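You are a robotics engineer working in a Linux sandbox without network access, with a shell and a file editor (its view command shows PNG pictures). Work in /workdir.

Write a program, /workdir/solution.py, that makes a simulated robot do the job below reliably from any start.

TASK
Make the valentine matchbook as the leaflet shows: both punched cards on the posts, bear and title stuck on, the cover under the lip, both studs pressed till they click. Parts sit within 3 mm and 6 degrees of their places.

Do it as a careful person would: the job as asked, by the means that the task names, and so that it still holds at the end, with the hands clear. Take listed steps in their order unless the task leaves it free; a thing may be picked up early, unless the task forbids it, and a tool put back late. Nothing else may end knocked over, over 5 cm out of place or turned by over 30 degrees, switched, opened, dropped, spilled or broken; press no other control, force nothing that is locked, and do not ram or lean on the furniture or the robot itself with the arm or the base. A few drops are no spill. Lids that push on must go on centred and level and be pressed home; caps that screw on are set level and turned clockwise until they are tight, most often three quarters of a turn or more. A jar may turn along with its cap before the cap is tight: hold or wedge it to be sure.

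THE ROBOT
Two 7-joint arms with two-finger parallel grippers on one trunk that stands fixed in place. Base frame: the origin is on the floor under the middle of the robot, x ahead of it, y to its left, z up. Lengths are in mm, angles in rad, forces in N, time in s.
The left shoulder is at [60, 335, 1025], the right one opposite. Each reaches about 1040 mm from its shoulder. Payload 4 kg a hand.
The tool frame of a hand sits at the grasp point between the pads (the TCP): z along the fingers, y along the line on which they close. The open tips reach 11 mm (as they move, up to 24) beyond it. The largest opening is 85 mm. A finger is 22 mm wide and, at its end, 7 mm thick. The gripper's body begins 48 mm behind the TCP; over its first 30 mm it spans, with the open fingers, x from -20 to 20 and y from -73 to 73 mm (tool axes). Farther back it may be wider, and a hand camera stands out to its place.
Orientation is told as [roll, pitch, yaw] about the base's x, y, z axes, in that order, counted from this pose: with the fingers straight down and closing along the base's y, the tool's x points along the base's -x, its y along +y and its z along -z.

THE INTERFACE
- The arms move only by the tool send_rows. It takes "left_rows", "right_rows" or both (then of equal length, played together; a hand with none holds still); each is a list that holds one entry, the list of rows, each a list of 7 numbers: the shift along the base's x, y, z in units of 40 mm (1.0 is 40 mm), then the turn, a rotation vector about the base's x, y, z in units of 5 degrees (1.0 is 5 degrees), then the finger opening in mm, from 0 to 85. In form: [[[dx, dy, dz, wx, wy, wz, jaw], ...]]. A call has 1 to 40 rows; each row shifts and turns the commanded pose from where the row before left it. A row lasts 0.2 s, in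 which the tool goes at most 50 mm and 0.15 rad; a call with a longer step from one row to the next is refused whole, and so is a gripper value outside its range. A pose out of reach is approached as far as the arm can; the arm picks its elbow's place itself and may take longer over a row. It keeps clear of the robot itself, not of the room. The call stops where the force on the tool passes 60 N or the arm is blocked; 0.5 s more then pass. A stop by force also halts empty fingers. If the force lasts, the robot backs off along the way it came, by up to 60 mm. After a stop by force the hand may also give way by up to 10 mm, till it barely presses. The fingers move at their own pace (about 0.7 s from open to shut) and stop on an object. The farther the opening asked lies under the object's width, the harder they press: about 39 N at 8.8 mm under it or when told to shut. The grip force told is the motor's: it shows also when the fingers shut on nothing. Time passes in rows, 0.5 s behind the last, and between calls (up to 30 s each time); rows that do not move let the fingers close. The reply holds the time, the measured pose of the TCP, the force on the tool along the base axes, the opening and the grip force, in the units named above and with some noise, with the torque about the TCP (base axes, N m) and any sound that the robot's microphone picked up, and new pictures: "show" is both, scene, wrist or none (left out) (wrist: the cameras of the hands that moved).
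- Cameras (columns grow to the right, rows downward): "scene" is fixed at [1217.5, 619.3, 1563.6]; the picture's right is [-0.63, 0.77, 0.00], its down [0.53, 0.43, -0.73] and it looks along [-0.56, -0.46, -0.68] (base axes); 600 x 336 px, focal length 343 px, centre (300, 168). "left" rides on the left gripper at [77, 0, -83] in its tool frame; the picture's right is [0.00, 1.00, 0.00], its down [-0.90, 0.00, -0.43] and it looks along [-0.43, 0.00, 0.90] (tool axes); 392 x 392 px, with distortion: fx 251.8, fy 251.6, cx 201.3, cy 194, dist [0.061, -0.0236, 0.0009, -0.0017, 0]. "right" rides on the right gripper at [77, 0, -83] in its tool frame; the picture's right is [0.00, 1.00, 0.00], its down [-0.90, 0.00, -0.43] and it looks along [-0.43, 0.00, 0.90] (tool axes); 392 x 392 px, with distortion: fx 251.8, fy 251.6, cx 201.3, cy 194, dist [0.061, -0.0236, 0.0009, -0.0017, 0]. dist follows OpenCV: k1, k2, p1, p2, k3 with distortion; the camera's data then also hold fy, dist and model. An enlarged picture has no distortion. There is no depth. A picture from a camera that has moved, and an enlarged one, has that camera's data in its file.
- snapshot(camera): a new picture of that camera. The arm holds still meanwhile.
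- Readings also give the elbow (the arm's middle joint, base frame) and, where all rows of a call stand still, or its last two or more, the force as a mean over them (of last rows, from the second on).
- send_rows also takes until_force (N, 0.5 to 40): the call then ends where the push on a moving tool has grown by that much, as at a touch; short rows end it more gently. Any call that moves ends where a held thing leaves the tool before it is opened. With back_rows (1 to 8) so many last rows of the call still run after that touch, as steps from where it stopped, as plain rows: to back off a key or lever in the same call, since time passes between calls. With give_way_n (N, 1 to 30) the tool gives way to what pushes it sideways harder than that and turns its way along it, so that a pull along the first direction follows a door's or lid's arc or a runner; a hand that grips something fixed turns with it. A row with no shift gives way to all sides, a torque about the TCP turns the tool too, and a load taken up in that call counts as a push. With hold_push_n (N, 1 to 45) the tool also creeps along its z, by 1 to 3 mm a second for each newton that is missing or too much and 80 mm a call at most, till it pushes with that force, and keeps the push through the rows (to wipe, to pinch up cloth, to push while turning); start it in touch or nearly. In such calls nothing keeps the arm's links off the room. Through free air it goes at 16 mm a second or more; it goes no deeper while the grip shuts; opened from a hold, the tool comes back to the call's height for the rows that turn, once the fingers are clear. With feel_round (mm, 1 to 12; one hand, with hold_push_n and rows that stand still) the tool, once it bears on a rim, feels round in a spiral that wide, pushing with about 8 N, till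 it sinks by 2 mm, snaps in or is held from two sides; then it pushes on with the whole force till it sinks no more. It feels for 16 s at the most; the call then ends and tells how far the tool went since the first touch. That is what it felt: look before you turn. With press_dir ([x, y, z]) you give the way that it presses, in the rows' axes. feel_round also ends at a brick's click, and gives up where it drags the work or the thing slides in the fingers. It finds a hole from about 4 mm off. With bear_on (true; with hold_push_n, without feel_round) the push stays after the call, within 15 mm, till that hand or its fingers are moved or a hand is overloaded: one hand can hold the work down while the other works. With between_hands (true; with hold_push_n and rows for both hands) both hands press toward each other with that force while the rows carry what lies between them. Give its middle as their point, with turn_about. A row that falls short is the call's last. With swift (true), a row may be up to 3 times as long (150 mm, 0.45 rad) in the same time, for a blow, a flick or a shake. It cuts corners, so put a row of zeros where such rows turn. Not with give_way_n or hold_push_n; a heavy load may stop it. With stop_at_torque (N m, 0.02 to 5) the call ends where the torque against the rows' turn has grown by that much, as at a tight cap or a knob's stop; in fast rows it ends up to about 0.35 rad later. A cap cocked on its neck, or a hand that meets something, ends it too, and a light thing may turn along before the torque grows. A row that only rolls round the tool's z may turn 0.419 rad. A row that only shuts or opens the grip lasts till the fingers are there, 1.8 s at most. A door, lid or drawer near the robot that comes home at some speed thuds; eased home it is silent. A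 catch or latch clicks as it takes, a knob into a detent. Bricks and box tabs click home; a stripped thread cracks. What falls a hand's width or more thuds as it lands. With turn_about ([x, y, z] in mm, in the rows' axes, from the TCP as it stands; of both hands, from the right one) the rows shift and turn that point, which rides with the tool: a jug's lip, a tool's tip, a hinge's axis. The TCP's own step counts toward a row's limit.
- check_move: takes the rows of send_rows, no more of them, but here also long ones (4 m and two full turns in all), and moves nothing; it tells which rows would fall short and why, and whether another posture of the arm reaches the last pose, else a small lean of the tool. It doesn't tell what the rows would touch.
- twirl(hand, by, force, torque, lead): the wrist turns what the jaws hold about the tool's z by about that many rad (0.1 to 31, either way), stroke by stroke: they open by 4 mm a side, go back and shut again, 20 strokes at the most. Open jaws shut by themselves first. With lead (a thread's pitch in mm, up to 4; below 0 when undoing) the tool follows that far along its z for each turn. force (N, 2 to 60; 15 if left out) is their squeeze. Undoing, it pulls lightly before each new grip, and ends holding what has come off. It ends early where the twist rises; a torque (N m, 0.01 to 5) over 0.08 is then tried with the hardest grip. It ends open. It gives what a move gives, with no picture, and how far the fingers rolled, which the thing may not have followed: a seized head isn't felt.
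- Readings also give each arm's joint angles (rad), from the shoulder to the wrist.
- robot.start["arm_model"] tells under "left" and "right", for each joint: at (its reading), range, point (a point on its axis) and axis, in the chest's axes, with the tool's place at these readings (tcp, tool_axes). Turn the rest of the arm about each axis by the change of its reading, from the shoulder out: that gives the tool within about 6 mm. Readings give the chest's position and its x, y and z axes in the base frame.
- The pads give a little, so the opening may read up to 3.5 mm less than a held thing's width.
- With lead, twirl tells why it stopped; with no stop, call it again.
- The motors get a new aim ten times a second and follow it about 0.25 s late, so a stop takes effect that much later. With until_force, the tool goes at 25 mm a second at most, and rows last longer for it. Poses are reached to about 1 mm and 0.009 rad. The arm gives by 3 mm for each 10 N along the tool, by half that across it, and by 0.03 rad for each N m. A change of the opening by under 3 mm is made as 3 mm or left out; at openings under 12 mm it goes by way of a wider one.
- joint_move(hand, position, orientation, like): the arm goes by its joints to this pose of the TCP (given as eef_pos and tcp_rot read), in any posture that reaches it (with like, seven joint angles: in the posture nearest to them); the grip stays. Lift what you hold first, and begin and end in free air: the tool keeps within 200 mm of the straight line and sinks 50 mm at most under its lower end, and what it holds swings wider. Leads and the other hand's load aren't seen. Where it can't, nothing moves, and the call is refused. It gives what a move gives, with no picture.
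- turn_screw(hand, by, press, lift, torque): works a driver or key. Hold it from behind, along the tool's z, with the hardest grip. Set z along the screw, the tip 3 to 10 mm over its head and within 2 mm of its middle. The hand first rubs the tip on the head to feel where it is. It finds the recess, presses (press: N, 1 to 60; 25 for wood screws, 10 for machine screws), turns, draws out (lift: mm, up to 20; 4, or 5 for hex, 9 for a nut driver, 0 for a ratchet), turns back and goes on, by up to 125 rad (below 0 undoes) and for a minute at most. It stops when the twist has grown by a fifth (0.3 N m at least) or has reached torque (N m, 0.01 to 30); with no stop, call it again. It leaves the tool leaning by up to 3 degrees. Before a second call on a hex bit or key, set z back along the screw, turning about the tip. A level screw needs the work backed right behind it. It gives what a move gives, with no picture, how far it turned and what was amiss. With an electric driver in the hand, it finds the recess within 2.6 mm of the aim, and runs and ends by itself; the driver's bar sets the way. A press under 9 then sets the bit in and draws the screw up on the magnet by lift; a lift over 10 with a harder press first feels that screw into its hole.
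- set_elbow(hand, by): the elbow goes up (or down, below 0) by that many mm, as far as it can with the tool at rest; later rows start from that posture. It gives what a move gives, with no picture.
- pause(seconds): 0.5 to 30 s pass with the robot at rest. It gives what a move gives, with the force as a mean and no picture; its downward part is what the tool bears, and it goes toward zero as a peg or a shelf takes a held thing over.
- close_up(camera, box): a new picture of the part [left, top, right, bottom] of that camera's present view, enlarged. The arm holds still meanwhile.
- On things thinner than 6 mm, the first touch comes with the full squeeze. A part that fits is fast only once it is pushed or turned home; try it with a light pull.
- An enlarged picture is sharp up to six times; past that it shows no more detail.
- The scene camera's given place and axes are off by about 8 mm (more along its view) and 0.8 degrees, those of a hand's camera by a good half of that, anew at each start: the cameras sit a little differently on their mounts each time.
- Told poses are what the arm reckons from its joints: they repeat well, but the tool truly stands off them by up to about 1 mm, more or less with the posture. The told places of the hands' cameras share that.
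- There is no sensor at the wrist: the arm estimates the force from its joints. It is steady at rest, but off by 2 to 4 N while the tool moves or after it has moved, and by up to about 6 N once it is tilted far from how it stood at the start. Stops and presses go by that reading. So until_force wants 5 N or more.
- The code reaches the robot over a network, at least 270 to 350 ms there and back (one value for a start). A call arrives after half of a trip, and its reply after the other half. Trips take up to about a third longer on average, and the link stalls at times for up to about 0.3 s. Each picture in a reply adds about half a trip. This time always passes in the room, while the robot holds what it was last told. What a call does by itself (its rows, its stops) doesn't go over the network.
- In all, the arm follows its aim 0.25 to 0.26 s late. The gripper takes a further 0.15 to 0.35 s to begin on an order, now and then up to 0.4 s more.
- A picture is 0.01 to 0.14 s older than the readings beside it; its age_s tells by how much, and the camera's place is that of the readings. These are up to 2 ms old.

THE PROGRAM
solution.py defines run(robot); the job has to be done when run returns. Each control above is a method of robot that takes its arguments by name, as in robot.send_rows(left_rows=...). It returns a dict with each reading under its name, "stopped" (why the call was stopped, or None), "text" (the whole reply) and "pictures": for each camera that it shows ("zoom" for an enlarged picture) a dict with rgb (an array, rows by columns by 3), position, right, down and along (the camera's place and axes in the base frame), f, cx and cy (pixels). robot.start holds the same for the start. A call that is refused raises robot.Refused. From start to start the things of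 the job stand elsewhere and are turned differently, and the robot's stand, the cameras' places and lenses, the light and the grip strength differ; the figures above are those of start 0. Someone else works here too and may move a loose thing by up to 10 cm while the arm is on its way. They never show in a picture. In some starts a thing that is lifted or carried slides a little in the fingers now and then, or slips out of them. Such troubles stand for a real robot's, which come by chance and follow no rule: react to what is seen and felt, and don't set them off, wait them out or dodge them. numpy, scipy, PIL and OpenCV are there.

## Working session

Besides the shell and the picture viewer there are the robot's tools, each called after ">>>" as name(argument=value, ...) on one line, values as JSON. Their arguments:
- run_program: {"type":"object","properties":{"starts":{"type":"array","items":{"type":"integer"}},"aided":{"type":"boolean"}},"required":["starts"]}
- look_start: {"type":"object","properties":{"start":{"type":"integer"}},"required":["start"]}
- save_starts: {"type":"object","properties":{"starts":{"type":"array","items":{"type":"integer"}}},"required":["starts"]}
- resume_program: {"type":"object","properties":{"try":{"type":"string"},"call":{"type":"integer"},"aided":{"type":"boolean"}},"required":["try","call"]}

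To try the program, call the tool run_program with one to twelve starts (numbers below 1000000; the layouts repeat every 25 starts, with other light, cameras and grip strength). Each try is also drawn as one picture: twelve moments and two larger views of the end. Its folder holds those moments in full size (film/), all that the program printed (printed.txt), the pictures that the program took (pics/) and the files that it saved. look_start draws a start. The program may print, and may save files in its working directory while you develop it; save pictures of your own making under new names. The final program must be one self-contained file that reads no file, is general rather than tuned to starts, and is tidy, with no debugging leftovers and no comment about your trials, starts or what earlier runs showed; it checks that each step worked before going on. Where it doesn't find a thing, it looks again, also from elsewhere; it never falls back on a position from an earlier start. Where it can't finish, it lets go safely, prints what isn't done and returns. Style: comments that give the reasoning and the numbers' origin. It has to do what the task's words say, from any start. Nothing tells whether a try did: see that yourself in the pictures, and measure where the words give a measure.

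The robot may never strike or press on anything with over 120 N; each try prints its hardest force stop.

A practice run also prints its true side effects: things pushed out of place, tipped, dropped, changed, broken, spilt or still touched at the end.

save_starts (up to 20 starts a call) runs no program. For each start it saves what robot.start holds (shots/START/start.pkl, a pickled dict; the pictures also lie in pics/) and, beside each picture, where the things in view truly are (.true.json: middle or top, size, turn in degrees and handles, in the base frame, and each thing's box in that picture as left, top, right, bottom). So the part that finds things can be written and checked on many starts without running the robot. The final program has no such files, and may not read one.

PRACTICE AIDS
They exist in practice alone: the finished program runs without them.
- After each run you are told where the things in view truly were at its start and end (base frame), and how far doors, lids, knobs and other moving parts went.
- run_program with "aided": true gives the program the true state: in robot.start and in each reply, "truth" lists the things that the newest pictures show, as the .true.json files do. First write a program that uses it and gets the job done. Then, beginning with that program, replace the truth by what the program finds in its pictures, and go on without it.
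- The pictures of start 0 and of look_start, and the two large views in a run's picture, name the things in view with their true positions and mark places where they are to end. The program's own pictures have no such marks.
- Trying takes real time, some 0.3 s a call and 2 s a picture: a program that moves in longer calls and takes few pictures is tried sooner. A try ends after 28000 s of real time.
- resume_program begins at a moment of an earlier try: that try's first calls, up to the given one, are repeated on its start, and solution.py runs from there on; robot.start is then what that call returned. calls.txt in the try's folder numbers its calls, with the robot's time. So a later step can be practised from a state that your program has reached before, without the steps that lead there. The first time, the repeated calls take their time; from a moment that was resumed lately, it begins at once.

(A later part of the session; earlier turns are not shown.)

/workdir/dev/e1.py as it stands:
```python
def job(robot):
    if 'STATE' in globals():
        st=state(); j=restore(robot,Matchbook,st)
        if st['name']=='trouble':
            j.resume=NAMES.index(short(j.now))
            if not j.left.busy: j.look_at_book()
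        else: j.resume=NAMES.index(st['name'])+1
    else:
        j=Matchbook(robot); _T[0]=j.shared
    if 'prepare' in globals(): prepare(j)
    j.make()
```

```bash
cd /workdir; ls; wc -l src/*.py; cat dev/ed.py; cat dev/final.py; cat dev/build.sh
```

```text
__pycache__
dev
pics
runs
shots
solution.py
src
start0
  450 src/a_base.py
  193 src/b_kit.py
  155 src/c_job.py
  335 src/d_parts.py
   98 src/e_folds.py
  296 src/f_studs.py
   72 src/g_main.py
 1599 total
def sub(f,a,b,n=1):
    f=f if '/' in f else __import__('glob').glob(f'/workdir/src/{f}_*.py')[0]
    s=open(f).read(); assert s.count(a)>=1,(f,a); open(f,'w').write(s.replace(a,b) if n==0 else s.replace(a,b,n))
def between(f,a,b,new):
    "replace from the start of a up to (not including) b"
    f=f if '/' in f else __import__('glob').glob(f'/workdir/src/{f}_*.py')[0]
    s=open(f).read(); i=s.index(a); k=s.index(b,i+1) if b else len(s); open(f,'w').write(s[:i]+new+s[k:])
import glob,re,sys
s=''.join(open(f).read() for f in sorted(glob.glob('/workdir/src/*.py')))
D=r'(?:log|log_reply|truth|keep|hinges|checkpoint)\('
out=[]
for l in s.split('\n'):
    if re.match(r'\s*(?:'+D+r'|if VERBOSE)',l) or l.endswith('# DEBUG'): continue
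    out.append(re.sub(r'; '+D+'.*','',l))
s='\n'.join(out)
assert not re.search(r'(?<![\w.])'+D+'|VERBOSE|self\.now',s)
open(sys.argv[1] if len(sys.argv)>1 else '/workdir/solution.py','w').write(s); compile(s,'s','exec'); print(len(out),'lines, longest',max(map(len,out)))
#!/bin/bash
# build.sh [experiment] [run checkpoint-or-time]: the latter two embed a saved state and print the call to resume from
cd /workdir; cat src/*.py dev/dbg.py ${1:-dev/e1.py} > solution.py
if [ -n "$2" ]; then python3 - "$2" "$3" <<'P'
import sys,glob,base64
d=glob.glob(f'/workdir/runs/{sys.argv[1]}')[0]
f=sorted(glob.glob(f'{d}/s*{sys.argv[2]}*.st'))[-1]; t=float(f.split('/s')[-1].split('_')[0])
open('/workdir/solution.py','a').write(f'\nSTATE={base64.b64encode(open(f,"rb").read())!r}\n')
print(f,''.join(l for l in open(d+'/calls.txt') if f" {t} " in l)[:400])
P
fi
python3 -m py_compile solution.py; true
```

```bash
cd /workdir; cat src/a_base.py src/b_kit.py
```

```text
"""Make the valentine matchbook: cards on the posts, bear, cover, lip, studs, title.

Lengths are in mm, angles in degrees, forces in N.  Places on the book are given in the book's frame:
origin in the middle of the back panel's upper face, y along the wrap toward the lip, z up.
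The sizes of the parts were measured in enlarged pictures, their places on the book in the leaflet.
"""
import itertools
from contextlib import contextmanager, suppress

import cv2
import numpy as np
from scipy.ndimage import gaussian_filter1d, map_coordinates
from scipy.optimize import least_squares, linprog
from scipy.spatial.transform import Rotation

UP = np.array([0.0, 0.0, 1.0])
DOWN = np.diag([-1.0, 1.0, -1.0])           # tool axes at roll = pitch = yaw = 0
CAMERA = np.array([77.0, 0.0, -83.0])       # the hand camera's place in the tool frame
WRIST, REACH = 309.0, 722.0                 # arm model: wrist behind the TCP; shoulder to wrist is 731 at most
YAW_RANGE = {"left": (-35.0, 305.0), "right": (-305.0, 25.0)}   # what the last joint allows
POSTURE = (-40, 25, -45, 80, 20, 85, 100)   # joint angles at rest; the right arm's are counted as a mirror image


class Failure(Exception):
    """A step could not be done; the text says what was seen or felt."""


class Slip(Failure):
    """What the fingers held has left them."""


# ---------------------------------------------------------------- geometry

def vec(*values):
    return np.array(values, float)


def turn(rotvec):
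    return Rotation.from_rotvec(np.radians(rotvec)).as_matrix()


def rotvec(matrix):
    return np.degrees(Rotation.from_matrix(matrix).as_rotvec())


def heading(angle):
    return vec(np.cos(np.radians(angle)), np.sin(np.radians(angle)), 0)


def bearing(direction):
    return np.degrees(np.arctan2(direction[1], direction[0]))


def orient(yaw, tilt=0.0, toward=0.0):
    """Tool axes for fingers pointing down at this yaw, the wrist then leant by tilt toward a bearing."""
    return turn(tilt * heading(toward + 90)) @ turn(yaw * UP) @ DOWN


def tip(opening):
    """How far the finger tips lie beyond the TCP: 11 mm open, 24.5 shut, on a 57.5 mm link."""
    return np.sqrt(57.5 ** 2 - (37 - (85.4 - opening) / 2) ** 2) - 33


class Frame:
    """A place with axes; calling it turns local coordinates into the base frame."""

    def __init__(self, origin, axes=np.eye(3)):
        self.origin, self.axes = np.array(origin, float), axes

    def __call__(self, *point):
        return self.origin + np.asarray(point[0] if len(point) == 1 else point, float) @ self.axes.T

    def local(self, points):
        return (np.asarray(points, float) - self.origin) @ self.axes

    def moved(self, shift, spin=(0, 0, 0)):
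        return Frame(self(shift), self.axes @ turn(spin))

    def seen_from(self, other):
        return Frame(other.local(self.origin), other.axes.T @ self.axes)

    def carried_by(self, other):
        return Frame(other(self.origin), other.axes @ self.axes)

    @property
    def yaw(self):
        return bearing(self.axes[:, 0])

    def level(self):
        return Frame(self.origin, turn(self.yaw * UP))


def posed(anchor, axes, point):
    """The pose that brings a point of the tool (anchor) to a point of the room."""
    return Frame(point - axes @ anchor, axes)


def raised(frame, by):
    return Frame(frame.origin + by * UP, frame.axes)


def near(a, b):
    """Whether two sightings are of one thing; the narrowest things here are 14 mm wide."""
    return np.linalg.norm((a - b)[:2]) < 13


def carrying(held, place):
    """The pose that brings a part, which sits in the tool's frame as `held`, to a place."""
    return Frame((0, 0, 0)).seen_from(held).carried_by(place)


# ---------------------------------------------------------------- pictures

def tint(rgb, shade=0.33):
    """Colours on a log scale on which a shadow counts `shade` times as much as a change of hue."""
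    logs = np.log(np.float32(rgb) + 10)
    return logs - (1 - shade) * logs.mean(-1, keepdims=True)


class Picture:
    """A picture whose camera pose is corrected by the calibration of the hand that took it."""

    def __init__(self, data, arm):
        self.data, self.arm = data, arm
        self.rgb = data["rgb"].astype(np.float32)
        axes = np.column_stack([data["right"], data["down"], data["along"]])
        self.told = Frame(data["position"] - arm.skew, Rotation.from_matrix(axes).as_matrix())
        self.eye = self.mounted(arm.mount, arm.bias)

    def mounted(self, mount, bias):
        return Frame(self.told.origin + bias, self.told.axes).moved(mount[:3], mount[3:])

    def pixels(self, points):
        d, local = self.data, self.eye.local(points)
        depth = np.maximum(local[..., 2], 1.0)
        x, y = np.clip(local[..., 0] / depth, -1.2, 1.2), np.clip(local[..., 1] / depth, -1.2, 1.2)
        k1, k2, p1, p2, k3 = d["dist"] if d.get("dist") is not None else np.zeros(5)
        r2 = x * x + y * y
        gain = 1 + r2 * (k1 + r2 * (k2 + r2 * k3))
        u = x * gain + 2 * p1 * x * y + p2 * (r2 + 2 * x * x)
        v = y * gain + p1 * (r2 + 2 * y * y) + 2 * p2 * x * y
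        return np.stack([d["cx"] + d["f"] * u, d["cy"] + d.get("fy", d["f"]) * v], -1)

    def sample(self, image, points):
        """Values of a one-channel image at 3-D points; NaN outside the picture."""
        px = self.pixels(points) - 0.5
        return map_coordinates(image, [px[..., 1], px[..., 0]], order=1, cval=np.nan)

    def pixel_size(self, point):
        return np.linalg.norm(point - self.eye.origin) / self.data["f"]

    def red(self):
        """The mat is dark blue-green, so every part stands out from it in the red channel."""
        return self.rgb[..., 0]

    def redness(self):
        """About 0.4 on a stud, 0.27 on the lip and the title, under 0.15 on all else near the board."""
        red, green, _ = cv2.split(cv2.GaussianBlur(self.rgb, (0, 0), 0.8))
        return (red - green) / (red + green + 20)

    def colour(self, points):
        return np.nan_to_num([np.nanmedian(self.sample(self.rgb[..., k], points)) for k in range(3)])

    def likeness(self, colour, shade, limit):
        """Brightest where the picture has this colour; all that differs by over `limit` is equally dark."""
        change = tint(cv2.GaussianBlur(self.rgb, (0, 0), 0.8), shade) - tint(colour, shade)
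        return -np.minimum(np.linalg.norm(change, axis=2), limit).astype(np.float32)


def plane_grid(frame, half_x, half_y, step):
    x, y = np.meshgrid(np.arange(-half_x, half_x + step / 2, step),
                       np.arange(-half_y, half_y + step / 2, step), indexing="ij")
    return frame(np.stack([x, y, 0 * x], -1))


class Outline:
    """Points along a flat part's edge, on its upper face, with their outward normals."""

    def __init__(self, corners, thickness, holes=(), spacing=2.0, margin=2.0):
        corners = np.array([(x, y, 0.0) for x, y in corners]).reshape(-1, 3)
        points, normals = [], []
        for a, b in zip(corners, np.roll(corners, -1, 0)):
            length = np.linalg.norm(b - a)
            inset = min(margin, length / 3)
            for s in np.linspace(inset, length - inset, max(1, int(length / spacing))):
                points.append(a + (b - a) * s / length)
                normals.append(np.cross(b - a, UP) / length)
        for (x, y, radius), angle in itertools.product(holes, range(0, 360, 20)):
            points.append(vec(x, y, 0) + radius * heading(angle))
            normals.append(-heading(angle))
        self.corners, self.thickness = corners, thickness
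        self.points, self.normals = np.array(points), np.array(normals)


def box(x0, x1, y0, y1):
    return [(x0, y0), (x1, y0), (x1, y1), (x0, y1)]


def trace(picture, image, frame, outline, reach):
    """Look up to `reach` across the outline for the step from bright inside to dark outside.

    Gives which points found one, the rays to it in the camera's axes, and each one's uncertainty.
    """
    pixel = picture.pixel_size(frame.origin)
    blur = max(reach / 8, pixel)
    s = np.arange(-reach - 2 * blur, reach + 2 * blur, blur / 2)
    lines = outline.points[:, None] + s[:, None] * outline.normals[:, None]
    profile = picture.sample(image, frame(lines))
    seen = np.isfinite(profile).all(1)
    fall = -gaussian_filter1d(np.nan_to_num(profile), 2, axis=1, order=1, mode="nearest")
    rows, peak = np.arange(len(fall)), fall[:, 3:-3].argmax(1) + 3
    before, top, after = (fall[rows, peak + k] for k in (-1, 0, 1))
    seen &= (top >= before) & (top >= after) & (top > 0)
    if seen.any():
        seen &= top > 0.3 * np.percentile(top[seen], 75)
    offset = s[peak] + blur / 4 * (before - after) / np.minimum(before - 2 * top + after, -1e-6)
    found = outline.points + offset[:, None] * outline.normals
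    # An edge that faces the camera shows its cut side too, which may pass for part or for ground.
    view = frame.local(picture.eye.origin) - outline.points
    side = outline.thickness * np.maximum((view * outline.normals).sum(1) / view[:, 2], 0)
    found -= 0.5 * side[:, None] * outline.normals
    return seen, picture.eye.local(frame(found[seen])), (max(reach / 8, 0.5 * pixel, 0.1) + side)[seen]


def misfit(eye, frame, outline, seen, rays, sigma):
    """By how many sigmas the traced rays miss the outline when the part lies at `frame`."""
    eye = eye.seen_from(frame)
    rays = rays @ eye.axes.T
    hits = eye.origin - rays * (eye.origin[2] / rays[:, 2:])
    return ((hits - outline.points[seen]) * outline.normals[seen]).sum(1) / sigma


def tamed(residuals):
    """Cauchy weighting, so that edges of fingers, shadows or print do not pull a fit."""
    return np.sign(residuals) * np.sqrt(np.log1p(residuals ** 2))


FLAT = vec(20, 20, 0.01, 0.01, 0.01, 20)    # how free each of x, y, z and the three turns is in a fit


def fit(picture, image, frame, outline, reach=8.0, freedom=FLAT):
    """Draw an outline onto a part's edges, coarse to fine. Gives its frame and the points that agree."""
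    change, agree = np.zeros(6), np.zeros(len(outline.points), bool)
    finest = max(min(reach, 1.2), 3 * picture.pixel_size(frame.origin))
    for r in np.geomspace(max(reach, finest), finest, 4):
        edges = trace(picture, image, frame.moved(change[:3], change[3:]), outline, r)
        if edges[0].sum() < 8:
            return frame, agree

        def errors(c):
            return misfit(picture.eye, frame.moved(c[:3], c[3:]), outline, *edges)

        change = least_squares(lambda c: np.r_[tamed(errors(c)), c / freedom], change,
                               x_scale=np.minimum(freedom, 1), method="lm").x
    agree[np.flatnonzero(edges[0])[np.abs(errors(change)) < 2.5]] = True
    return frame.moved(change[:3], change[3:]), agree


# ---------------------------------------------------------------- arms

class Arm:
    """One arm, worked in base coordinates that are corrected by its own small `bias`."""

    def __init__(self, robot, side, shared):
        self.robot, self.side, self.shared = robot, side, shared
        sign = 1 if side == "left" else -1
        self.shoulder = vec(60, sign * 335, 1025)
        self.home = Frame((480, sign * 420, 1100), orient(sign * 90))     # higher than anything on the table
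        self.lens = robot.start["pictures"][side]
        self.mount, self.bias, self.skew, self.skews = np.zeros(6), np.zeros(3), np.zeros(3), []
        self.jaw = 85.0
        self.aim = self.tool
        self.busy = False                   # while it has to stay where it is
        self.source = None                  # while it holds something: the pose in which it took it

    def call(self, control, **arguments):
        try:
            return getattr(self.robot, control)(**arguments)
        except self.robot.Refused as refusal:
            self.aim = self.tool
            raise Failure(f"the {self.side} arm refused {control}: {refusal}") from refusal

    def reading(self, name):
        return self.shared["reply"][f"{self.side}_{name}"]

    @property
    def tool(self):
        return Frame(self.reading("eef_pos") + self.bias,
                     Rotation.from_euler("xyz", self.reading("tcp_rot")).as_matrix() @ DOWN)

    @property
    def support(self):
        """The upward force on the tool."""
        return self.reading("ft_force")[2]

    def lean_and_yaw(self, axes):
        """Split an orientation into a lean and a yaw within the wrist's range, so turns go the right way round."""
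        back = -axes[:, 2]
        lean = np.degrees(np.arccos(np.clip(back[2], -1, 1))) * heading(bearing(back) + 90)
        yaw = bearing((turn(-lean) @ axes @ DOWN)[:, 0])
        middle = np.mean(YAW_RANGE[self.side])
        return np.r_[lean[:2], middle + (yaw - middle + 180) % 360 - 180]

    def reaches(self, pose):
        low, high = YAW_RANGE[self.side]
        return (np.linalg.norm(pose(0, 0, -WRIST) - self.shoulder) < REACH
                and low <= self.lean_and_yaw(pose.axes)[2] <= high)

    def rows_to(self, pose, speed):
        """Rows of `speed` mm and at most 7.5 degrees from the present aim to a pose."""
        start, a, b = self.aim.origin, self.lean_and_yaw(self.aim.axes), self.lean_and_yaw(pose.axes)
        count = int(max(np.linalg.norm(pose.origin - start) / speed, np.linalg.norm(b - a) / 7.5)) + 1
        rows = []
        for part in np.linspace(0, 1, count + 1)[1:]:
            angles = a + (b - a) * part
            step = Frame(start + (pose.origin - start) * part, turn(vec(*angles[:2], 0)) @ orient(angles[2]))
            rows.append([*(step.origin - self.aim.origin) / 40, *rotvec(step.axes @ self.aim.axes.T) / 5, self.jaw])
            self.aim = step
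        return rows

    def send(self, rows, rest=1, **options):
        rows = np.array(rows + [[0] * 6 + [self.jaw]] * rest, float).tolist()
        for first in range(0, len(rows), 40):
            reply = self.call("send_rows", **{f"{self.side}_rows": [rows[first:first + 40]]}, **options)
            self.shared["reply"] = reply
            self.shared["snaps"] += "heard: snap" in reply["text"]
            log_reply(self, reply)
            if reply["stopped"]:
                self.aim = self.tool
                if "left the tool" in reply["stopped"]:
                    self.source = None
                    raise Slip(f"something slipped out of the {self.side} hand")
                raise Failure(f"the {self.side} hand was stopped: {reply['stopped']}")

    def follow(self, *poses, speed=35.0, rest=1):
        """Go on from the commanded pose, as is right while touching something."""
        self.send([row for pose in poses for row in self.rows_to(pose, speed)], rest)

    def play(self, steps, speed):
        """Follow (pose, opening) pairs."""
        rows = []
        for pose, self.jaw in steps:
            rows += self.rows_to(pose, speed)
        self.send(rows, rest=2)

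    def pose_at(self, angles):
        """Where the tool stands at these joint angles, by the arm's model."""
        model = self.robot.start["arm_model"][self.side]
< truncated lines 349-363 >
... log("unwound", self.side, np.degrees(self.reading("joint angles")).round(), self.tool.origin)
        self.aim = self.tool

    def shift(self, by, speed=10.0, rest=1):
        self.follow(Frame(self.aim.origin + by, self.aim.axes), speed=speed, rest=rest)

    def go(self, *poses, speed=35.0, jaw=None):
        """Go through free air, from the measured pose so that errors do not add up."""
        self.aim = self.tool
        self.jaw = self.jaw if jaw is None else jaw
        self.follow(*poses, speed=speed)

    def lower(self, pose, *heights):
        """Come down over a pose by way of these heights.

        Joint friction scatters each stop by about 0.3 mm, so only half of what is left gets corrected.
        """
        self.go(raised(pose, heights[0]), speed=10)
        for height in heights[1:]:
            error = self.tool.seen_from(self.aim)
            self.aim = self.aim.moved(error.origin / 2, rotvec(error.axes) / 2)
            self.follow(raised(pose, height), speed=2)

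    def grip(self, opening):
        self.jaw = opening
        self.send([], rest=5)
        return self.reading("grip_width")

    def seize(self, width, *openings):
        """Close on a thing of this width, to the first of these openings that gives a firm grip."""
        pose, before = self.aim, self.jaw
        for opening in openings:
            if abs(self.grip(opening) - (width - 1)) < 2.5 and self.reading("grasp_force") > 10:      # the pads give
                self.source = pose
                return
        log("no grip", self.reading("grip_width"), self.reading("grasp_force"))
        self.grip(before)
        raise Failure(f"the {self.side} hand did not get a grip")

    def release(self, opening):
        self.source = None
        self.grip(opening)

    def press(self, force, step=2.0, depth=40.0):
        """Sink until the tool bears `force` more than now, or something clicks. Says whether it got that far.

        A force stop would make the other hand give way too, so this goes by steps. The arm yields
        aslant under load and would drag the loose wrap; each step takes that drift back.
        """
        base, start, snaps = self.support, self.tool.origin, self.shared["snaps"]
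        for _ in range(int(depth / step)):
            drift = (start - self.tool.origin) * vec(1, 1, 0)
            self.shift(0.8 * drift - UP * step, speed=1.0, rest=2)
            if self.support - base >= force or self.shared["snaps"] > snaps:
                return True
        return False

    def feel_round(self):
        """Feel for a hole within 4 mm. Such a call always ends with a stop."""
        with suppress(Failure):
            self.send([], rest=3, hold_push_n=5, feel_round=4, press_dir=[0, 0, -1])

    def ease(self):
        """Take the load off without dragging what the tool bears on."""
        self.follow(self.tool, speed=3, rest=2)

    def picture(self, data):
        """The told places of camera and tool disagree by a steady millimetre or so; the tool's is taken as right."""
        self.skews.append(data["position"] + self.bias - self.tool(CAMERA))
        self.skew = np.median(self.skews, axis=0)
        return Picture(data, self)

    def snapshot(self):
        return self.picture(self.call("snapshot", camera=self.side)["pictures"][self.side])

    def zoom(self, points, margin=10.0):
        """An enlarged picture that holds these points with a margin in mm around them."""
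        tool = self.tool
        axes = tool.axes @ np.column_stack([(0, 1, 0), (-0.902, 0, -0.431), (-0.431, 0, 0.902)])
        view = Picture(dict(self.lens, position=tool(CAMERA) - self.bias + self.skew,
                            right=axes[:, 0], down=axes[:, 1], along=axes[:, 2]), self)
        points, size = np.atleast_2d(points), view.rgb.shape[0]
        px = np.clip(view.pixels(points), 0, size)
        half = np.ptp(px, axis=0).max() / 2 + margin / view.pixel_size(points.mean(0))
        half = int(np.clip(half, size / 12 + 1, size / 2))
        u, v = np.clip((px.min(0) + px.max(0)) / 2, half, size - half).astype(int).tolist()
        reply = self.call("close_up", camera=self.side, box=[u - half, v - half, u + half, v + half])
        return self.picture(reply["pictures"]["zoom"])


# ---------------------------------------------------------------- the kit

WRAP_Z = 769.0                              # first guess of the wrap's height; each hand then feels it
MAT, TABLE = -11.0, -19.0                   # heights under the wrap's upper face
WRAP = Outline(box(-35, 35, -147, 82), 1.0, spacing=3)
POSTS, POST_TOP = ((18, 43), (-18, 43)), 6.6
CLOSED, COVER_TOP = Outline(box(-35, 35, -53, 51.5), 1.0, spacing=3), 7.3
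LIP, LIP_TOP, STUD_TOP = Outline(box(-35, 35, 29, 51.5), 1.0), 7.8, 17.0
SOCKET = Outline([1.3 * heading(a)[:2] for a in range(0, 360, 20)], 0.0)
HOLDERS, HOLDER_TOP, HOLDER_FLOOR = ((-75, -160), (-75, -205)), -2.5, -6.7
CARD = Outline(box(-29, 29, -48, 48), 1.2, holes=[(-18, 41, 3), (18, 41, 3)])
TITLE = Outline([(-28, -7), (28, -7), (28, 7), (-28, 7), (-20.4, 0)], 2.0)
BEAR = Outline([(-7.5, -32), (-2.8, -31.5), (-0.5, -29), (6.8, -28.1), (8.2, -26), (8.5, -23), (11.2, -19.8),
                (10.6, -18.3), (7.8, -17.8), (7.4, -13), (12.4, -4.6), (12.7, -0.7), (9, 5.1), (9.4, 15.5),
                (5.2, 16.9), (4.6, 26.1), (6, 30.4), (4.2, 32.1), (-0.8, 30.3), (-5.9, 32.2), (-7.6, 30.3),
                (-5.9, 25.6), (-6.2, 17.1), (-9.4, 15.8), (-9.4, 3.7), (-12, 0.9), (-12.8, -2.3), (-9.4, -10.8),
                (-6.8, -13.1), (-7.4, -18.1), (-11.2, -21.9), (-9.2, -24.3), (-10, -26), (-9.4, -30.5)], 2.4)

# Boxes (x0, x1, y0, y1, top, slant in x per height) that a hand keeps out of: table, board, the craft
# things behind the board, and the leaflet's slanting stand on its left with the ribs that prop it.
ROOM = [(-160, 900, -900, 900, TABLE, 0), (-105, 95, -300, 240, MAT, 0), (150, 900, -900, 900, 40, 0),
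        (-135, -62, 258, 750, 250, 0.52), (-60, 110, 330, 750, 250, 0)]
# What stands on the board, in the same form: the plinth under the wrap, the parts' beds, the stud holders.
FIXTURES = [(-31, 31, -115, 62, -1, 0), (20, 50, 152, 218, 1, 0), (20, 50, -278, -212, 1, 0),
            (-65, -55, 152, 188, 1, 0), (-75, -44, -269, -261, 1, 0)]
FIXTURES += [(x - 7, x + 7, y - 7, y + 7, HOLDER_TOP, 0) for x, y in HOLDERS]


def bounds(points):
    """The box under these points."""
    (x0, y0, _), (x1, y1, top) = np.min(points, 0), np.max(points, 0)
    return x0, x1, y0, y1, top, 0


def grown(boxes, sideways, upward):
    return np.add(boxes, (-sideways, sideways, -sideways, sideways, upward, 0)).tolist()


def heights(boxes, points):
    """How high the boxes stand at each point."""
    x0, x1, y0, y1, top, _ = np.transpose(boxes)
    x, y = points[:, :1], points[:, 1:2]
    return np.where((x0 <= x) & (x <= x1) & (y0 <= y) & (y <= y1), top, TABLE).max(1)


def hand_balls(opening):
    """Points and balls (x, y, z, radius) that stand for fingers, links, body, camera and wrist, in the tool frame."""
    end, half = tip(opening), opening / 2
    fingers = [(x, side * (half + out), end - back, 0) for x in (-11, -4, 4, 11) for side in (-1, 1)
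               for out, back in ((0, 0), (7, 0), (7, 6), (14, 12), (14, 24))]
    links = [(0, side * (half / 2 + 30), -30, 18) for side in (-1, 1)]
    body = [(0, y, -63, 24) for y in (-50, -17, 17, 50)]
    return np.array(fingers + links + body + [(77, 0, -95, 25)] + [(0, 0, z, 46) for z in range(-125, -310, -45)])


def clearance(pose, opening, boxes):
    """The least distance between a hand and boxes that stand on the ground; pose and boxes share one frame."""
    balls, boxes = hand_balls(opening), np.array(boxes, float)
    x, y, z = pose(balls[:, :3]).T[..., None]
    x0, x1, y0, y1, top, slant = boxes.T
    gaps = np.stack([np.maximum(x0 + slant * z - x, x - x1 - slant * z), np.maximum(y0 - y, y - y1), z - top])
    distance = np.linalg.norm(np.maximum(gaps, 0), axis=0) + np.minimum(gaps.max(0), 0)
    return (distance - balls[:, 3:]).min()


def pinch(point, axes, opening, depth):
    """The pose in which the pads close round `point` and their lowest corner is `depth` under it."""
    slope = axes[2, 0]
    low = np.clip(25 * slope, -11, 11)      # the more the hand leans, the nearer its low corner the pad bears
    return posed(vec(-low, 0, tip(opening)), axes, point - UP * (depth - (11 - abs(low)) * abs(slope)))


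def paint(corners, size, step, yaw):
    """A polygon as a mask on a square plane_grid, turned by yaw."""
    corners = np.array(corners)[:, :2] @ turn(yaw * UP)[:2, :2].T
    mask = np.zeros((int(2 * size / step + 1.5),) * 2, np.uint8)
    cv2.fillPoly(mask, [np.round(((corners + size) / step)[:, ::-1] * 16).astype(np.int32)], 1, shift=4)
    return mask


def flatten(picture, image, frame, half_x, half_y, step):
    """A plane as seen from straight above; what is out of view gets the picture's median."""
    blur = max(0.5, 0.4 * step / picture.pixel_size(frame.origin))
    grid = plane_grid(frame, half_x, half_y, step)
    return cv2.merge([np.nan_to_num(picture.sample(channel, grid), nan=np.median(channel)).astype(np.float32)
                      for channel in cv2.split(cv2.GaussianBlur(image, (0, 0), blur))])


def sweep(picture, image, around, half, outline, yaws, step, rate):
    """Try a shape at all places and yaws on a plane. Gives the frame that `rate` scores best, and that score."""
    size = np.ceil((np.linalg.norm(outline.corners, axis=1).max() + 8) / step) * step
    flat = flatten(picture, image, around, half[0] + size, half[1] + size, step)
    best = (around, -np.inf)
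    for yaw in yaws:
        score = rate(flat, paint(outline.corners, size, step, yaw).astype(np.float32), size, yaw)
        score = np.where(score <= 1, score, -1)         # a blank patch has no correlation
        i, j = np.unravel_index(score.argmax(), score.shape)
        if score[i, j] > best[1]:
            best = (around.moved(vec(i * step - half[0], j * step - half[1], 0), yaw * UP), float(score[i, j]))
    return best


def search(picture, image, around, half, outline, yaws, step=2.0, rim=8.0):
    """Where a bright shape with a dark rim fits best. Gives its frame and the correlation."""
    disc = cv2.getStructuringElement(cv2.MORPH_ELLIPSE, (int(2 * rim / step) + 1,) * 2)
    return sweep(picture, image, around, half, outline, yaws, step,
                 lambda flat, shape, *_: cv2.matchTemplate(flat, shape, cv2.TM_CCOEFF_NORMED, mask=cv2.dilate(shape, disc)))


class Part:
    """A flat part, pinched across x. Its bed is given on the board, its place on the book."""

    def __init__(self, name, outline, bed, place):
        self.name, self.outline, self.place = name, outline, vec(*place)
        self.bed = vec(*bed, outline.thickness + 1)
        self.half = np.abs(outline.corners).max(0)[:2]
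        self.width = 2 * self.half[0]
        self.area = np.pad(2.0 * np.argwhere(paint(outline.corners, 50, 2, 0)) - 50, ((0, 0), (0, 1)))
        self.frame = None                   # where it was last known to lie
        self.face = None                    # the picture in which it was first found, and its frame there
        self.lost = False

    def hunt(self, picture, around, half, yaws, step):
        """Its rough frame and a score. If it was never seen, it has to stand out from the dark mat."""
        if self.face is None:
            return search(picture, picture.red(), around, half, self.outline, yaws, step, 4)
        return self.recognise(picture, around, half, yaws, step)


class Card(Part):
    yaws = range(-90, 90, 10)               # its outline is the same both ways round; a fall does not turn it that far
    depth, least_depth = 3.8, 3.0           # how far the finger tips should, and must, get under its upper face

    def grips(self):
        """Points along y and leans; upright and near the middle if the room allows."""
        return [(y, lean) for ys in ((-10, -20, -33), (5, 20, 33, -38, 38)) for lean in range(0, 50, 10) for y in ys]

    @staticmethod
    def colour(picture, frame):
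        return picture.colour(plane_grid(frame.moved((0, 22, 0)), 20, 12, 2))       # no finger hides this end

    def recognise(self, picture, around, half, yaws, step):
        """By its hue alone, which is all that tells the pink card from the wrap."""
        return search(picture, picture.likeness(self.colour(*self.face), 0.1, 0.15), around, half, CARD, yaws, step, 6)

    def follow(self, picture, guess, freedom, reach=2):
        """Its exact frame, if the guess is right to within `reach`, and the share of its edge that was seen."""
        frame, agree = fit(picture, picture.likeness(self.colour(picture, guess), 0.33, 0.25), guess, CARD, reach, freedom)
        log("card", frame.seen_from(guess), rotvec(frame.seen_from(guess).axes), agree.mean())
        return frame, agree.mean()

    def see(self, picture, guess):
        """Its exact frame within 10 mm and 8 degrees of a guess, and a score."""
        image = picture.likeness(self.colour(picture, guess), 0.1, 0.15)
        frame, likeness = search(picture, image, guess, (10, 10), CARD, range(-8, 9, 2), 1, 4)
        frame, share = self.follow(picture, frame, vec(9, 9, 0.3, 0.5, 0.5, 9), 3)
        return frame, (likeness + share) / 2


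class Sticker(Part):
    """It is pinched at `hold` along y and pinned down at `pin`. It is thick enough to be taken off a bare top.

    Its route from the bed does not run along any edge, over which it could tumble glue side up if it fell.
    """

    yaws = range(-180, 180, 10)

    def __init__(self, name, outline, bed, place, hold, pin, route):
        super().__init__(name, outline, bed, place)
        self.hold, self.pin, self.route = hold, pin, route
        self.depth, self.least_depth = outline.thickness + 1.2, outline.thickness - 0.8

    def grips(self):
        return [(self.hold, 45)]            # so far over, the hand leaves room for the other

    def recognise(self, picture, around, half, yaws, step):
        """By its print as first seen, whatever lies behind it."""
        def rate(flat, shape, size, yaw):
            first, frame = self.face
            face = flatten(first, first.rgb, frame.moved((0, 0, 0), -yaw * UP), size, size, step)
            return cv2.matchTemplate(tint(flat), tint(face), cv2.TM_CCOEFF_NORMED, mask=shape)

        return sweep(picture, picture.rgb, around, half, self.outline, yaws, step, rate)

    def see(self, picture, guess):
        """Its exact frame within 8 mm and 12 degrees of a guess, and a score."""
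        if self.face is not None:
            return self.recognise(picture, guess, (8, 8), np.arange(-12, 12.1, 0.75), 0.5)
        frame, likeness = self.hunt(picture, guess, (10, 10), range(-8, 9, 4), 1)
        frame, agree = fit(picture, picture.red(), frame, self.outline, 3, vec(9, 9, 0.3, 0.1, 0.1, 9))
        return frame, (likeness + agree.mean()) / 2
```

```bash
cd /workdir; sed -n 345,366p src/a_base.py; cat src/c_job.py; cat src/g_main.py src/e_folds.py
```

```text
    def pose_at(self, angles):
        """Where the tool stands at these joint angles, by the arm's model."""
        model = self.robot.start["arm_model"][self.side]
        pose = Frame(model["tcp"], np.transpose(model["tool_axes"]))
        for change, point, axis in reversed(list(zip(angles - model["at"], model["point"], model["axis"]))):
            spin = turn(np.degrees(change) * np.array(axis))
            pose = Frame(point + spin @ (pose.origin - point), spin @ pose.axes)
        return Frame(pose.origin + self.robot.start["chest position"], pose.axes)

    def unwind(self):
        """Take up the rest posture, every joint far from its ends. A joint move strays too far if it is over 100 degrees."""
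        now, goal = np.array(self.reading("joint angles")), np.radians(POSTURE)
        stages = np.linspace(now, goal, int(np.degrees(np.abs(goal - now).max()) / 100) * 2 + 2)[1:-1]
        for pose, angles in [(self.pose_at(angles), angles) for angles in stages] + [(self.home, goal)]:
            self.shared["reply"] = self.call(
                "joint_move", hand=self.side, position=pose.origin.tolist(), like=angles.tolist(),
                orientation=Rotation.from_matrix(pose.axes @ DOWN).as_euler("xyz").tolist())
            log("unwound", self.side, np.degrees(self.reading("joint angles")).round(), self.tool.origin)
        self.aim = self.tool

    def shift(self, by, speed=10.0, rest=1):


# ---------------------------------------------------------------- the job

CORNER = vec(-11, 0, tip(0))                # the low corner of shut fingers when the camera is on the upper side
PRESSER = orient(118, 60, 118)              # the left hand's thin way in beside the right one, clear of the stand
CALIBRATION_VIEWS = {                       # yaw, distance, lean, bearing of the lean, place along the wrap
    "right": [(-10, 280, 0, 180, -60), (-270, 230, 10, -90, -60), (-180, 200, 25, 180, -30), (-90, 140, 20, -90, 30)],
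    "left": [(10, 280, 0, 180, 0), (270, 230, 10, 135, -30), (180, 200, 25, 180, -30), (90, 140, 15, 135, 20)]}


class Bench:
    """The two arms at the board: getting about, and finding the wrap."""

    def __init__(self, robot):
        self.shared = {"reply": robot.start, "snaps": 0}
        self.left, self.right = Arm(robot, "left", self.shared), Arm(robot, "right", self.shared)
        self.board = self.book = None       # the wrap where it first lay, and where it lies now

    def hands(self):
        return [arm for arm in (self.right, self.left) if not arm.busy]

    def free(self, arm, pose, opening, boxes=(), margin=1.0):
        return arm.reaches(pose) and clearance(pose.seen_from(self.board), opening, ROOM + list(boxes)) > margin

    def gate(self):
        """The left hand's way in and out, in front of the leaflet stand."""
        return Frame(self.board(-150, 130, 220), orient(70))

    def travel(self, arm, pose, jaw=None, height=55.0):
        """Go up, over and down, with the finger tips at least `height` over the wrap on the way."""
        here, level = arm.tool, self.board.origin[2] + height + 24
        path = [raised(here, level - here.origin[2])] if here.origin[2] < level else []
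        if arm is self.left and (self.board.local(here.origin)[1] > 260) != (self.board.local(pose.origin)[1] > 260):
            path.append(self.gate())
        if pose.origin[2] < level:
            path.append(raised(pose, level - pose.origin[2]))
        arm.go(*path, pose, jaw=jaw)
        error = arm.tool.seen_from(pose)
        if np.linalg.norm(error.origin) > 4 or np.linalg.norm(rotvec(error.axes)) > 3:
            raise Failure(f"the {arm.side} arm did not reach the pose asked of it")

    def rest(self, arm, jaw=None):
        self.travel(arm, arm.home, jaw)
        log("rest", arm.side, np.degrees(arm.reading("joint angles")).round())
        if arm.reading("joint angles")[5] < 0:      # the wrist has flipped over on the way
            arm.unwind()

    def make_way(self, arm):
        """Send the other hand to its rest, unless it is there or busy."""
        other = self.left if arm is self.right else self.right
        if not other.busy and np.linalg.norm(other.tool.origin - other.home.origin) > 20:
            self.rest(other)

    def let_go(self, arm):
        """Put what the hand holds back where it came from, and lift the hand clear."""
        if arm.source is not None:
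            with suppress(Failure):
                self.travel(arm, raised(arm.source, 12))
                arm.lower(arm.source, 5, 0.5)
            arm.release(arm.reading("grip_width") + 10)
        if arm.tool.origin[2] < WRAP_Z + 70:
            arm.go(raised(arm.tool, 30), speed=6)

    @contextmanager
    def guarded(self):
        """If what is done within fails, say why and free the hands, ready for another try."""
        try:
            yield
        except Failure as failure:
            print(f"trouble: {failure}")
            log("TROUBLE", failure); truth(self.left.robot, *(["stud"] if 'stud' in self.now else ["punched", "padded"]), cam="scene")
            for arm in self.hands():
                with suppress(Failure):
                    self.let_go(arm)
            checkpoint(self, "trouble")

    def viewpoint(self, arm, target, yaw, distance, lean=0.0, toward=None, aside=10.0):
        """A pose with the target `distance` from the camera and `aside` degrees off the fingers' direction.

        The wrist leans toward the shoulder, or as asked, by as much more as reach and room need.
        """
        toward = bearing(arm.shoulder - target) if toward is None else toward
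        anchor = CAMERA + distance * (turn(vec(0, -aside, 0)) @ UP)
        for more, swing in itertools.product(range(0, 45, 3), (0, -25, 25)):
            pose = posed(anchor, orient(yaw, lean + more, toward + swing), target)
            if self.free(arm, pose, 85, margin=12):
                return pose
        raise Failure(f"the {arm.side} hand cannot look at {np.round(target)}")

    def find_wrap(self):
        """Find the long bright wrap on the dark board, from high above."""
        for y in (-60, -200, 60):
            self.right.go(Frame((560, y, 1090), orient(-20, 10, 180)))
            picture = self.right.snapshot()
            frame, score = search(picture, picture.red(), Frame((640, y, WRAP_Z)), (159, 219), WRAP,
                                  range(-24, 25, 3), step=3, rim=18)
            frame, agree = fit(picture, picture.red(), frame, WRAP)
            log("wrap coarse", frame, score, agree.mean())
            if score > 0.7 and agree.mean() > 0.6:
                self.book = self.board = frame
                return
        raise Failure("the wrap is not to be seen on the table")

    def calibrate(self, arm):
        """Find how the camera sits on its mount, from views of the wrap and a touch. Gives the wrap's frame."""
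        shots = []
        for yaw, distance, lean, toward, y in CALIBRATION_VIEWS[arm.side]:
            self.travel(arm, self.viewpoint(arm, self.book(0, y, 0), yaw, distance, lean, toward, aside=18), jaw=85)
            picture = arm.zoom(self.book(WRAP.corners), margin=18)
            frame, agree = fit(picture, picture.red(), self.book, WRAP, 14, vec(20, 20, 5, 0.5, 0.5, 5))
            log("view", arm.side, yaw, frame, agree.mean())
            if agree.mean() > 0.45:
                shots.append((picture, trace(picture, picture.red(), frame, WRAP, 2.0)))
        if len(shots) < 3:
            raise Failure(f"the {arm.side} camera does not show the wrap well enough")
        seen = self.solve_mount(shots, self.book, 20.0)[1]
        axes = orient(-90, 30, -90) if arm is self.right else PRESSER
        self.travel(arm, posed(CORNER, axes, seen(0, -10, 7)), jaw=0)
        if not arm.press(5, depth=20):
            raise Failure("the wrap is not felt where it is seen")
        height = arm.tool(CORNER)[2] + 0.3  # pad and card give that much under 5 N
        log("felt", seen, height, arm.reading("ft_force"))
        arm.shift(15 * UP)
        arm.mount, wrap = self.solve_mount(shots, raised(seen, height - seen.origin[2]), 0.1)
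        return wrap

    @staticmethod
    def solve_mount(shots, guess, height_error):
        # Unknowns and their spreads: the mount, the wrap's place and yaw, and the arm's own error in each view.
        spread = np.r_[4, 4, 10, [0.3] * 3, 20, 20, height_error, 5, ([0.4] * 3 + [0.05] * 3) * len(shots)]

        def wrap(c):
            return guess.level().moved(c[6:9], c[9] * UP)

        def errors(c):
            return np.concatenate([misfit(p.mounted(c[:6] + own, 0), wrap(c), WRAP, *edges)
                                   for (p, edges), own in zip(shots, c[10:].reshape(-1, 6))])

        c = np.zeros(len(spread))
        for weigh in (lambda r: r / 3, tamed):
            c = least_squares(lambda c: np.r_[weigh(errors(c)), c / spread], c, x_scale=spread, method="lm").x
        log("mount", c[:6], wrap(c), "rms", np.median(np.abs(errors(c))))
        return c[:6], wrap(c)

    def set_up(self):
        """Find the wrap and bring both hands to agree on where it is."""
        for arm in (self.left, self.right):
            arm.go(raised(arm.tool, arm.home.origin[2] - arm.tool.origin[2]))
            arm.unwind()
        self.find_wrap()
        self.book = self.board = self.calibrate(self.right)
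        self.rest(self.right)
        self.left.bias = self.book.origin - self.calibrate(self.left).origin
        self.rest(self.left)


class Matchbook(Studs):
    """The job, step by step."""

    def persist(self, step, *arguments, tries=6):
        """Repeat a step until it has worked."""
        for again in range(tries):
            with self.guarded():
                if again and self.book is not None and not self.left.busy:
                    self.look_at_book()
                return step(*arguments)
        raise Failure(f"gave up after {tries} tries")

    def fold(self):
        """Fold both flaps. The left hand stays on the lip, which would spring back."""
        self.gather_studs(2)
        self.make_way(self.left)
        self.fold_cover(); checkpoint(self, "cover")
        self.fold_lip()
        self.left.busy = self.closed = True
        self.right.ease()
        self.right.shift(15 * UP, speed=4)

    def leave_lip(self):
        self.left.busy = False
        self.left.ease()
        self.left.shift(20 * UP, speed=4)
        self.left.shift(self.book.axes @ vec(-20, 40, 20))

    def first_stud(self):
        self.fasten(18)
        hinges(self.left.robot, "stud 1")
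        self.leave_lip()

    def steps(self):
        blue, pink, bear, title = self.parts
        return [("finding the wrap", self.persist, self.set_up),
                ("standing the studs up", self.gather_studs, 2),
                ("threading the blue card", self.persist, self.thread_card, blue),
                ("threading the pink card", self.persist, self.thread_card, pink),
                ("sticking the bear on", self.persist, self.stick, bear),
                ("folding cover and lip", self.fold),
                ("pressing the first stud in", self.persist, self.first_stud),
                ("pressing the second stud in", self.persist, self.fasten, -18),
                ("sticking the title on", self.persist, self.stick, title)]

    def make(self):
        steps = self.steps()
        steps = steps[getattr(self, "resume", 0):]  # DEBUG
        try:
            while steps:
                self.now = steps[0][0]  # DEBUG
                _, step, *arguments = steps[0]
                step(*arguments)
                checkpoint(self, self.now)
                steps.pop(0)
        except Exception as trouble:        # whatever it was, the hands have to end empty and clear
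            log("CRASH", where(), repr(trouble))
            print(f"stopped: {trouble}")
            for name, *_ in steps:
                print(f"not done: {name}")
        for arm in (self.right, self.left):
            with suppress(Failure):
                self.let_go(arm)
        for arm in (self.left, self.right):
            with suppress(Failure):
                arm.go(arm.home) if self.board is None else self.rest(arm)


def run(robot):
    Matchbook(robot).make()


LIP_END = Outline(box(-35, 35, 50, 82), 1.0)


class Flap:
    """A narrow strip and a panel that hinge on one end of the back, and the hand that folds them.

    Pushing on the panel bends the inner crease alone, and card springs back. So each crease is first
    overbent by itself: the inner one by pushing, the outer one by pinching the panel and swinging it.
    """

    def __init__(self, book, arm, side, strip, x, edge):
        self.book, self.arm, self.side, self.strip, self.x, self.edge = book, arm, side, strip, x, edge

    def step(self, inner, outer, along, roll, pitch, opening, off=0.5, outside=0.0):
        """Pose and opening that put the outer finger's tip `along` the panel, `off` its outer face.

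        inner and outer are the creases' angles; the wrist leans outward by roll, toward the robot by pitch.
        """
        a, c = np.radians(inner), np.radians(inner + outer)
        out = 52 + self.strip * np.cos(a) + along * np.cos(c) + off * np.sin(c)
        up = -0.5 + self.strip * np.sin(a) + along * np.sin(c) - off * np.cos(c)
        axes = self.book.axes @ turn(vec(-self.side * roll, 0, 0)) @ orient(180, pitch, 180)
        anchor = vec(self.edge, -self.side * (opening / 2 + outside), tip(opening))
        return posed(anchor, axes, self.book(self.x, self.side * out, up)), opening

    def play(self, steps, speed):
        try:
            self.arm.play([self.step(*step) for step in steps], speed)
        except Slip:                        # the flap stays between the fingers, so folding can go on
            self.arm.play([self.step(*steps[-1])], speed)
        if VERBOSE: hinges(self.arm.robot, str(steps[-1][:2]))


class Folds(Placing):
    def fold_cover(self):
        left, right = self.left, self.right
        cover = Flap(self.book, right, -1, 7, 0, 0)
        self.hold_book()
        start = cover.step(0, 0, 93, 45, 0, 30, 3.7)[0]
        self.travel(right, raised(start, 30), jaw=30)
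        self.fit_book(right.zoom(self.book(WRAP.corners)))
        cover.book = self.book
        right.lower(cover.step(0, 0, 93, 45, 0, 30, 3.7)[0], 6, 0)
        cover.play([(0, 0, 85, 45, 0, 30, 4)], 3)
        cover.play([(3, 3, 84.5, 45, 0, 30, 4), (8, 7, 83, 45, 0, 30, 3), (17, 13, 78, 45, 0, 30, 2)]
                   + [(inner, 10, 75, 45, 0, 30) for inner in (35, 50, 65, 80, 95, 108, 118)], 8)
        cover.play([(105, 7, 75, 40, 5, 30), (95, 7, 75, 30, 10, 30), (85, 5, 75, 15, 20, 30), (77, 3, 75, 10, 30, 30)], 8)
        cover.play([(77, 3, 75, 10, 30, opening) for opening in (20, 10, 0, 0, 0)], 3)
        cover.play([(inner, 80 - inner, 75, 10, 30, 0) for inner in (60, 40, 20, 0, -22)], 2)
        cover.play([(-22, angle + 22, 75, 90 - angle, 30, 0) for angle in (88, 94)], 8)
        cover.play([(inner, 94 - inner, 75, -4, 30, 0) for inner in (0, 20, 35, 50)], 2)
        cover.play([(50, 44, 75, -4, 30, opening) for opening in (10, 20, 30)], 3)
        cover.play([(56, 56, 72, 5, 20, 30), (62, 62, 68, 25, 10, 30), (70, 70, 65, 45, 0, 30),
                    (76, 76, 65, 45, 0, 30, 2)], 8)
        cover.play([(76, 76, 65, 45, 0, opening, 2) for opening in (20, 10, 0)], 3)
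        left.shift(8 * UP, speed=3, rest=0)
        left.shift(self.book.axes @ vec(-20, 30, 30), speed=10)
        cover.play([(85, 85, 65, 45, 0, 0, 4), (90, 90, 62, 45, 0, 0, 7)], 5)
        if not right.press(10, depth=24):
            raise Failure("the right hand does not get the cover down")
        log("cover held", self.book.local(right.tool(0, 7, tip(0))), right.reading("ft_force"))
        hinges(right.robot, "cover down")

    def check_cover(self, picture):
        """The folded cover ends short of the posts: the card's pink shows between them, but not behind them."""
        card, cover = (tint(picture.colour(plane_grid(self.book.moved(middle), 10, half, 1)), 0.1)
                       for middle, half in (((2, 45, 2.4), 3), ((12, 26, COVER_TOP), 6)))
        log("cover check", np.linalg.norm(card - cover))
        if np.linalg.norm(card - cover) < 0.0:
            raise Failure("the cover does not lie over the cards")

    def fold_lip(self):
        left = self.left
        lip = Flap(self.book, left, 1, 8, -22, -11)
        self.travel(left, raised(lip.step(0, 0, 32, 40, 30, 30, 4)[0], 25), jaw=30, height=35)
        picture = left.zoom(self.book(LIP_END.corners), margin=15)
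        self.fit_book(picture, LIP_END)
        self.check_cover(picture)
        lip.book = self.book
        left.lower(lip.step(0, 0, 28, 40, 30, 30, 4)[0], 8, 3, 0)
        lip.play([(0, 0, 18.5, 40, 30, 30, 4.3)], 3)
        lip.play([(3, 3, 18, 40, 30, 30, 3.5), (10, 8, 17, 40, 30, 30, 2.5), (22, 12, 15, 40, 30, 30, 1.5)]
                 + [(inner, 8, 13, 40, 30, 30) for inner in (42, 57, 72, 87, 102, 118)], 3)
        lip.play([(95, 7, 13, 30, 30, 30), (85, 5, 12, 20, 30, 30), (77, 3, 11, 10, 30, 30)], 3)
        lip.play([(77, 3, 11, 10, 30, opening) for opening in (20, 10, 0, 0, 0)], 3)
        lip.play([(inner, 80 - inner, 11, 10, 30, 0) for inner in (60, 40, 20, 0)] + [(0, 85, 11, 5, 30, 0)], 2)
        lip.play([(inner, 85 - inner, 11, 5, 30, 0) for inner in (20, 35, 50)], 2)
        lip.play([(50, 35, 11, 5, 30, opening) for opening in (10, 20, 30)], 3)
        lip.play([(56, 56, 12, 10, 30, 30), (62, 62, 13, 25, 30, 30), (70, 70, 13, 40, 30, 30)], 3)
        lip.play([(76, 76, 8, 42, 30, 30, 0.5, 7), (81, 81, 9, 45, 30, 30, 0.5, 7)], 1.5)
        lip.play([(81, 81, 9, 45, 30, opening, 0.5, 7) for opening in (25, 20, 15, 10, 0, 0, 0)], 3)
        lip.play([(85, 85, 9, 40, 30, 0, 0.5, 7)], 1)
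        if not left.press(4, depth=14):
            raise Failure("the left hand does not get the lip down")
        log("lip held", self.book.local(left.tool(-11, -7, tip(0))), left.reading("ft_force"))
        hinges(left.robot, "lip down")
```

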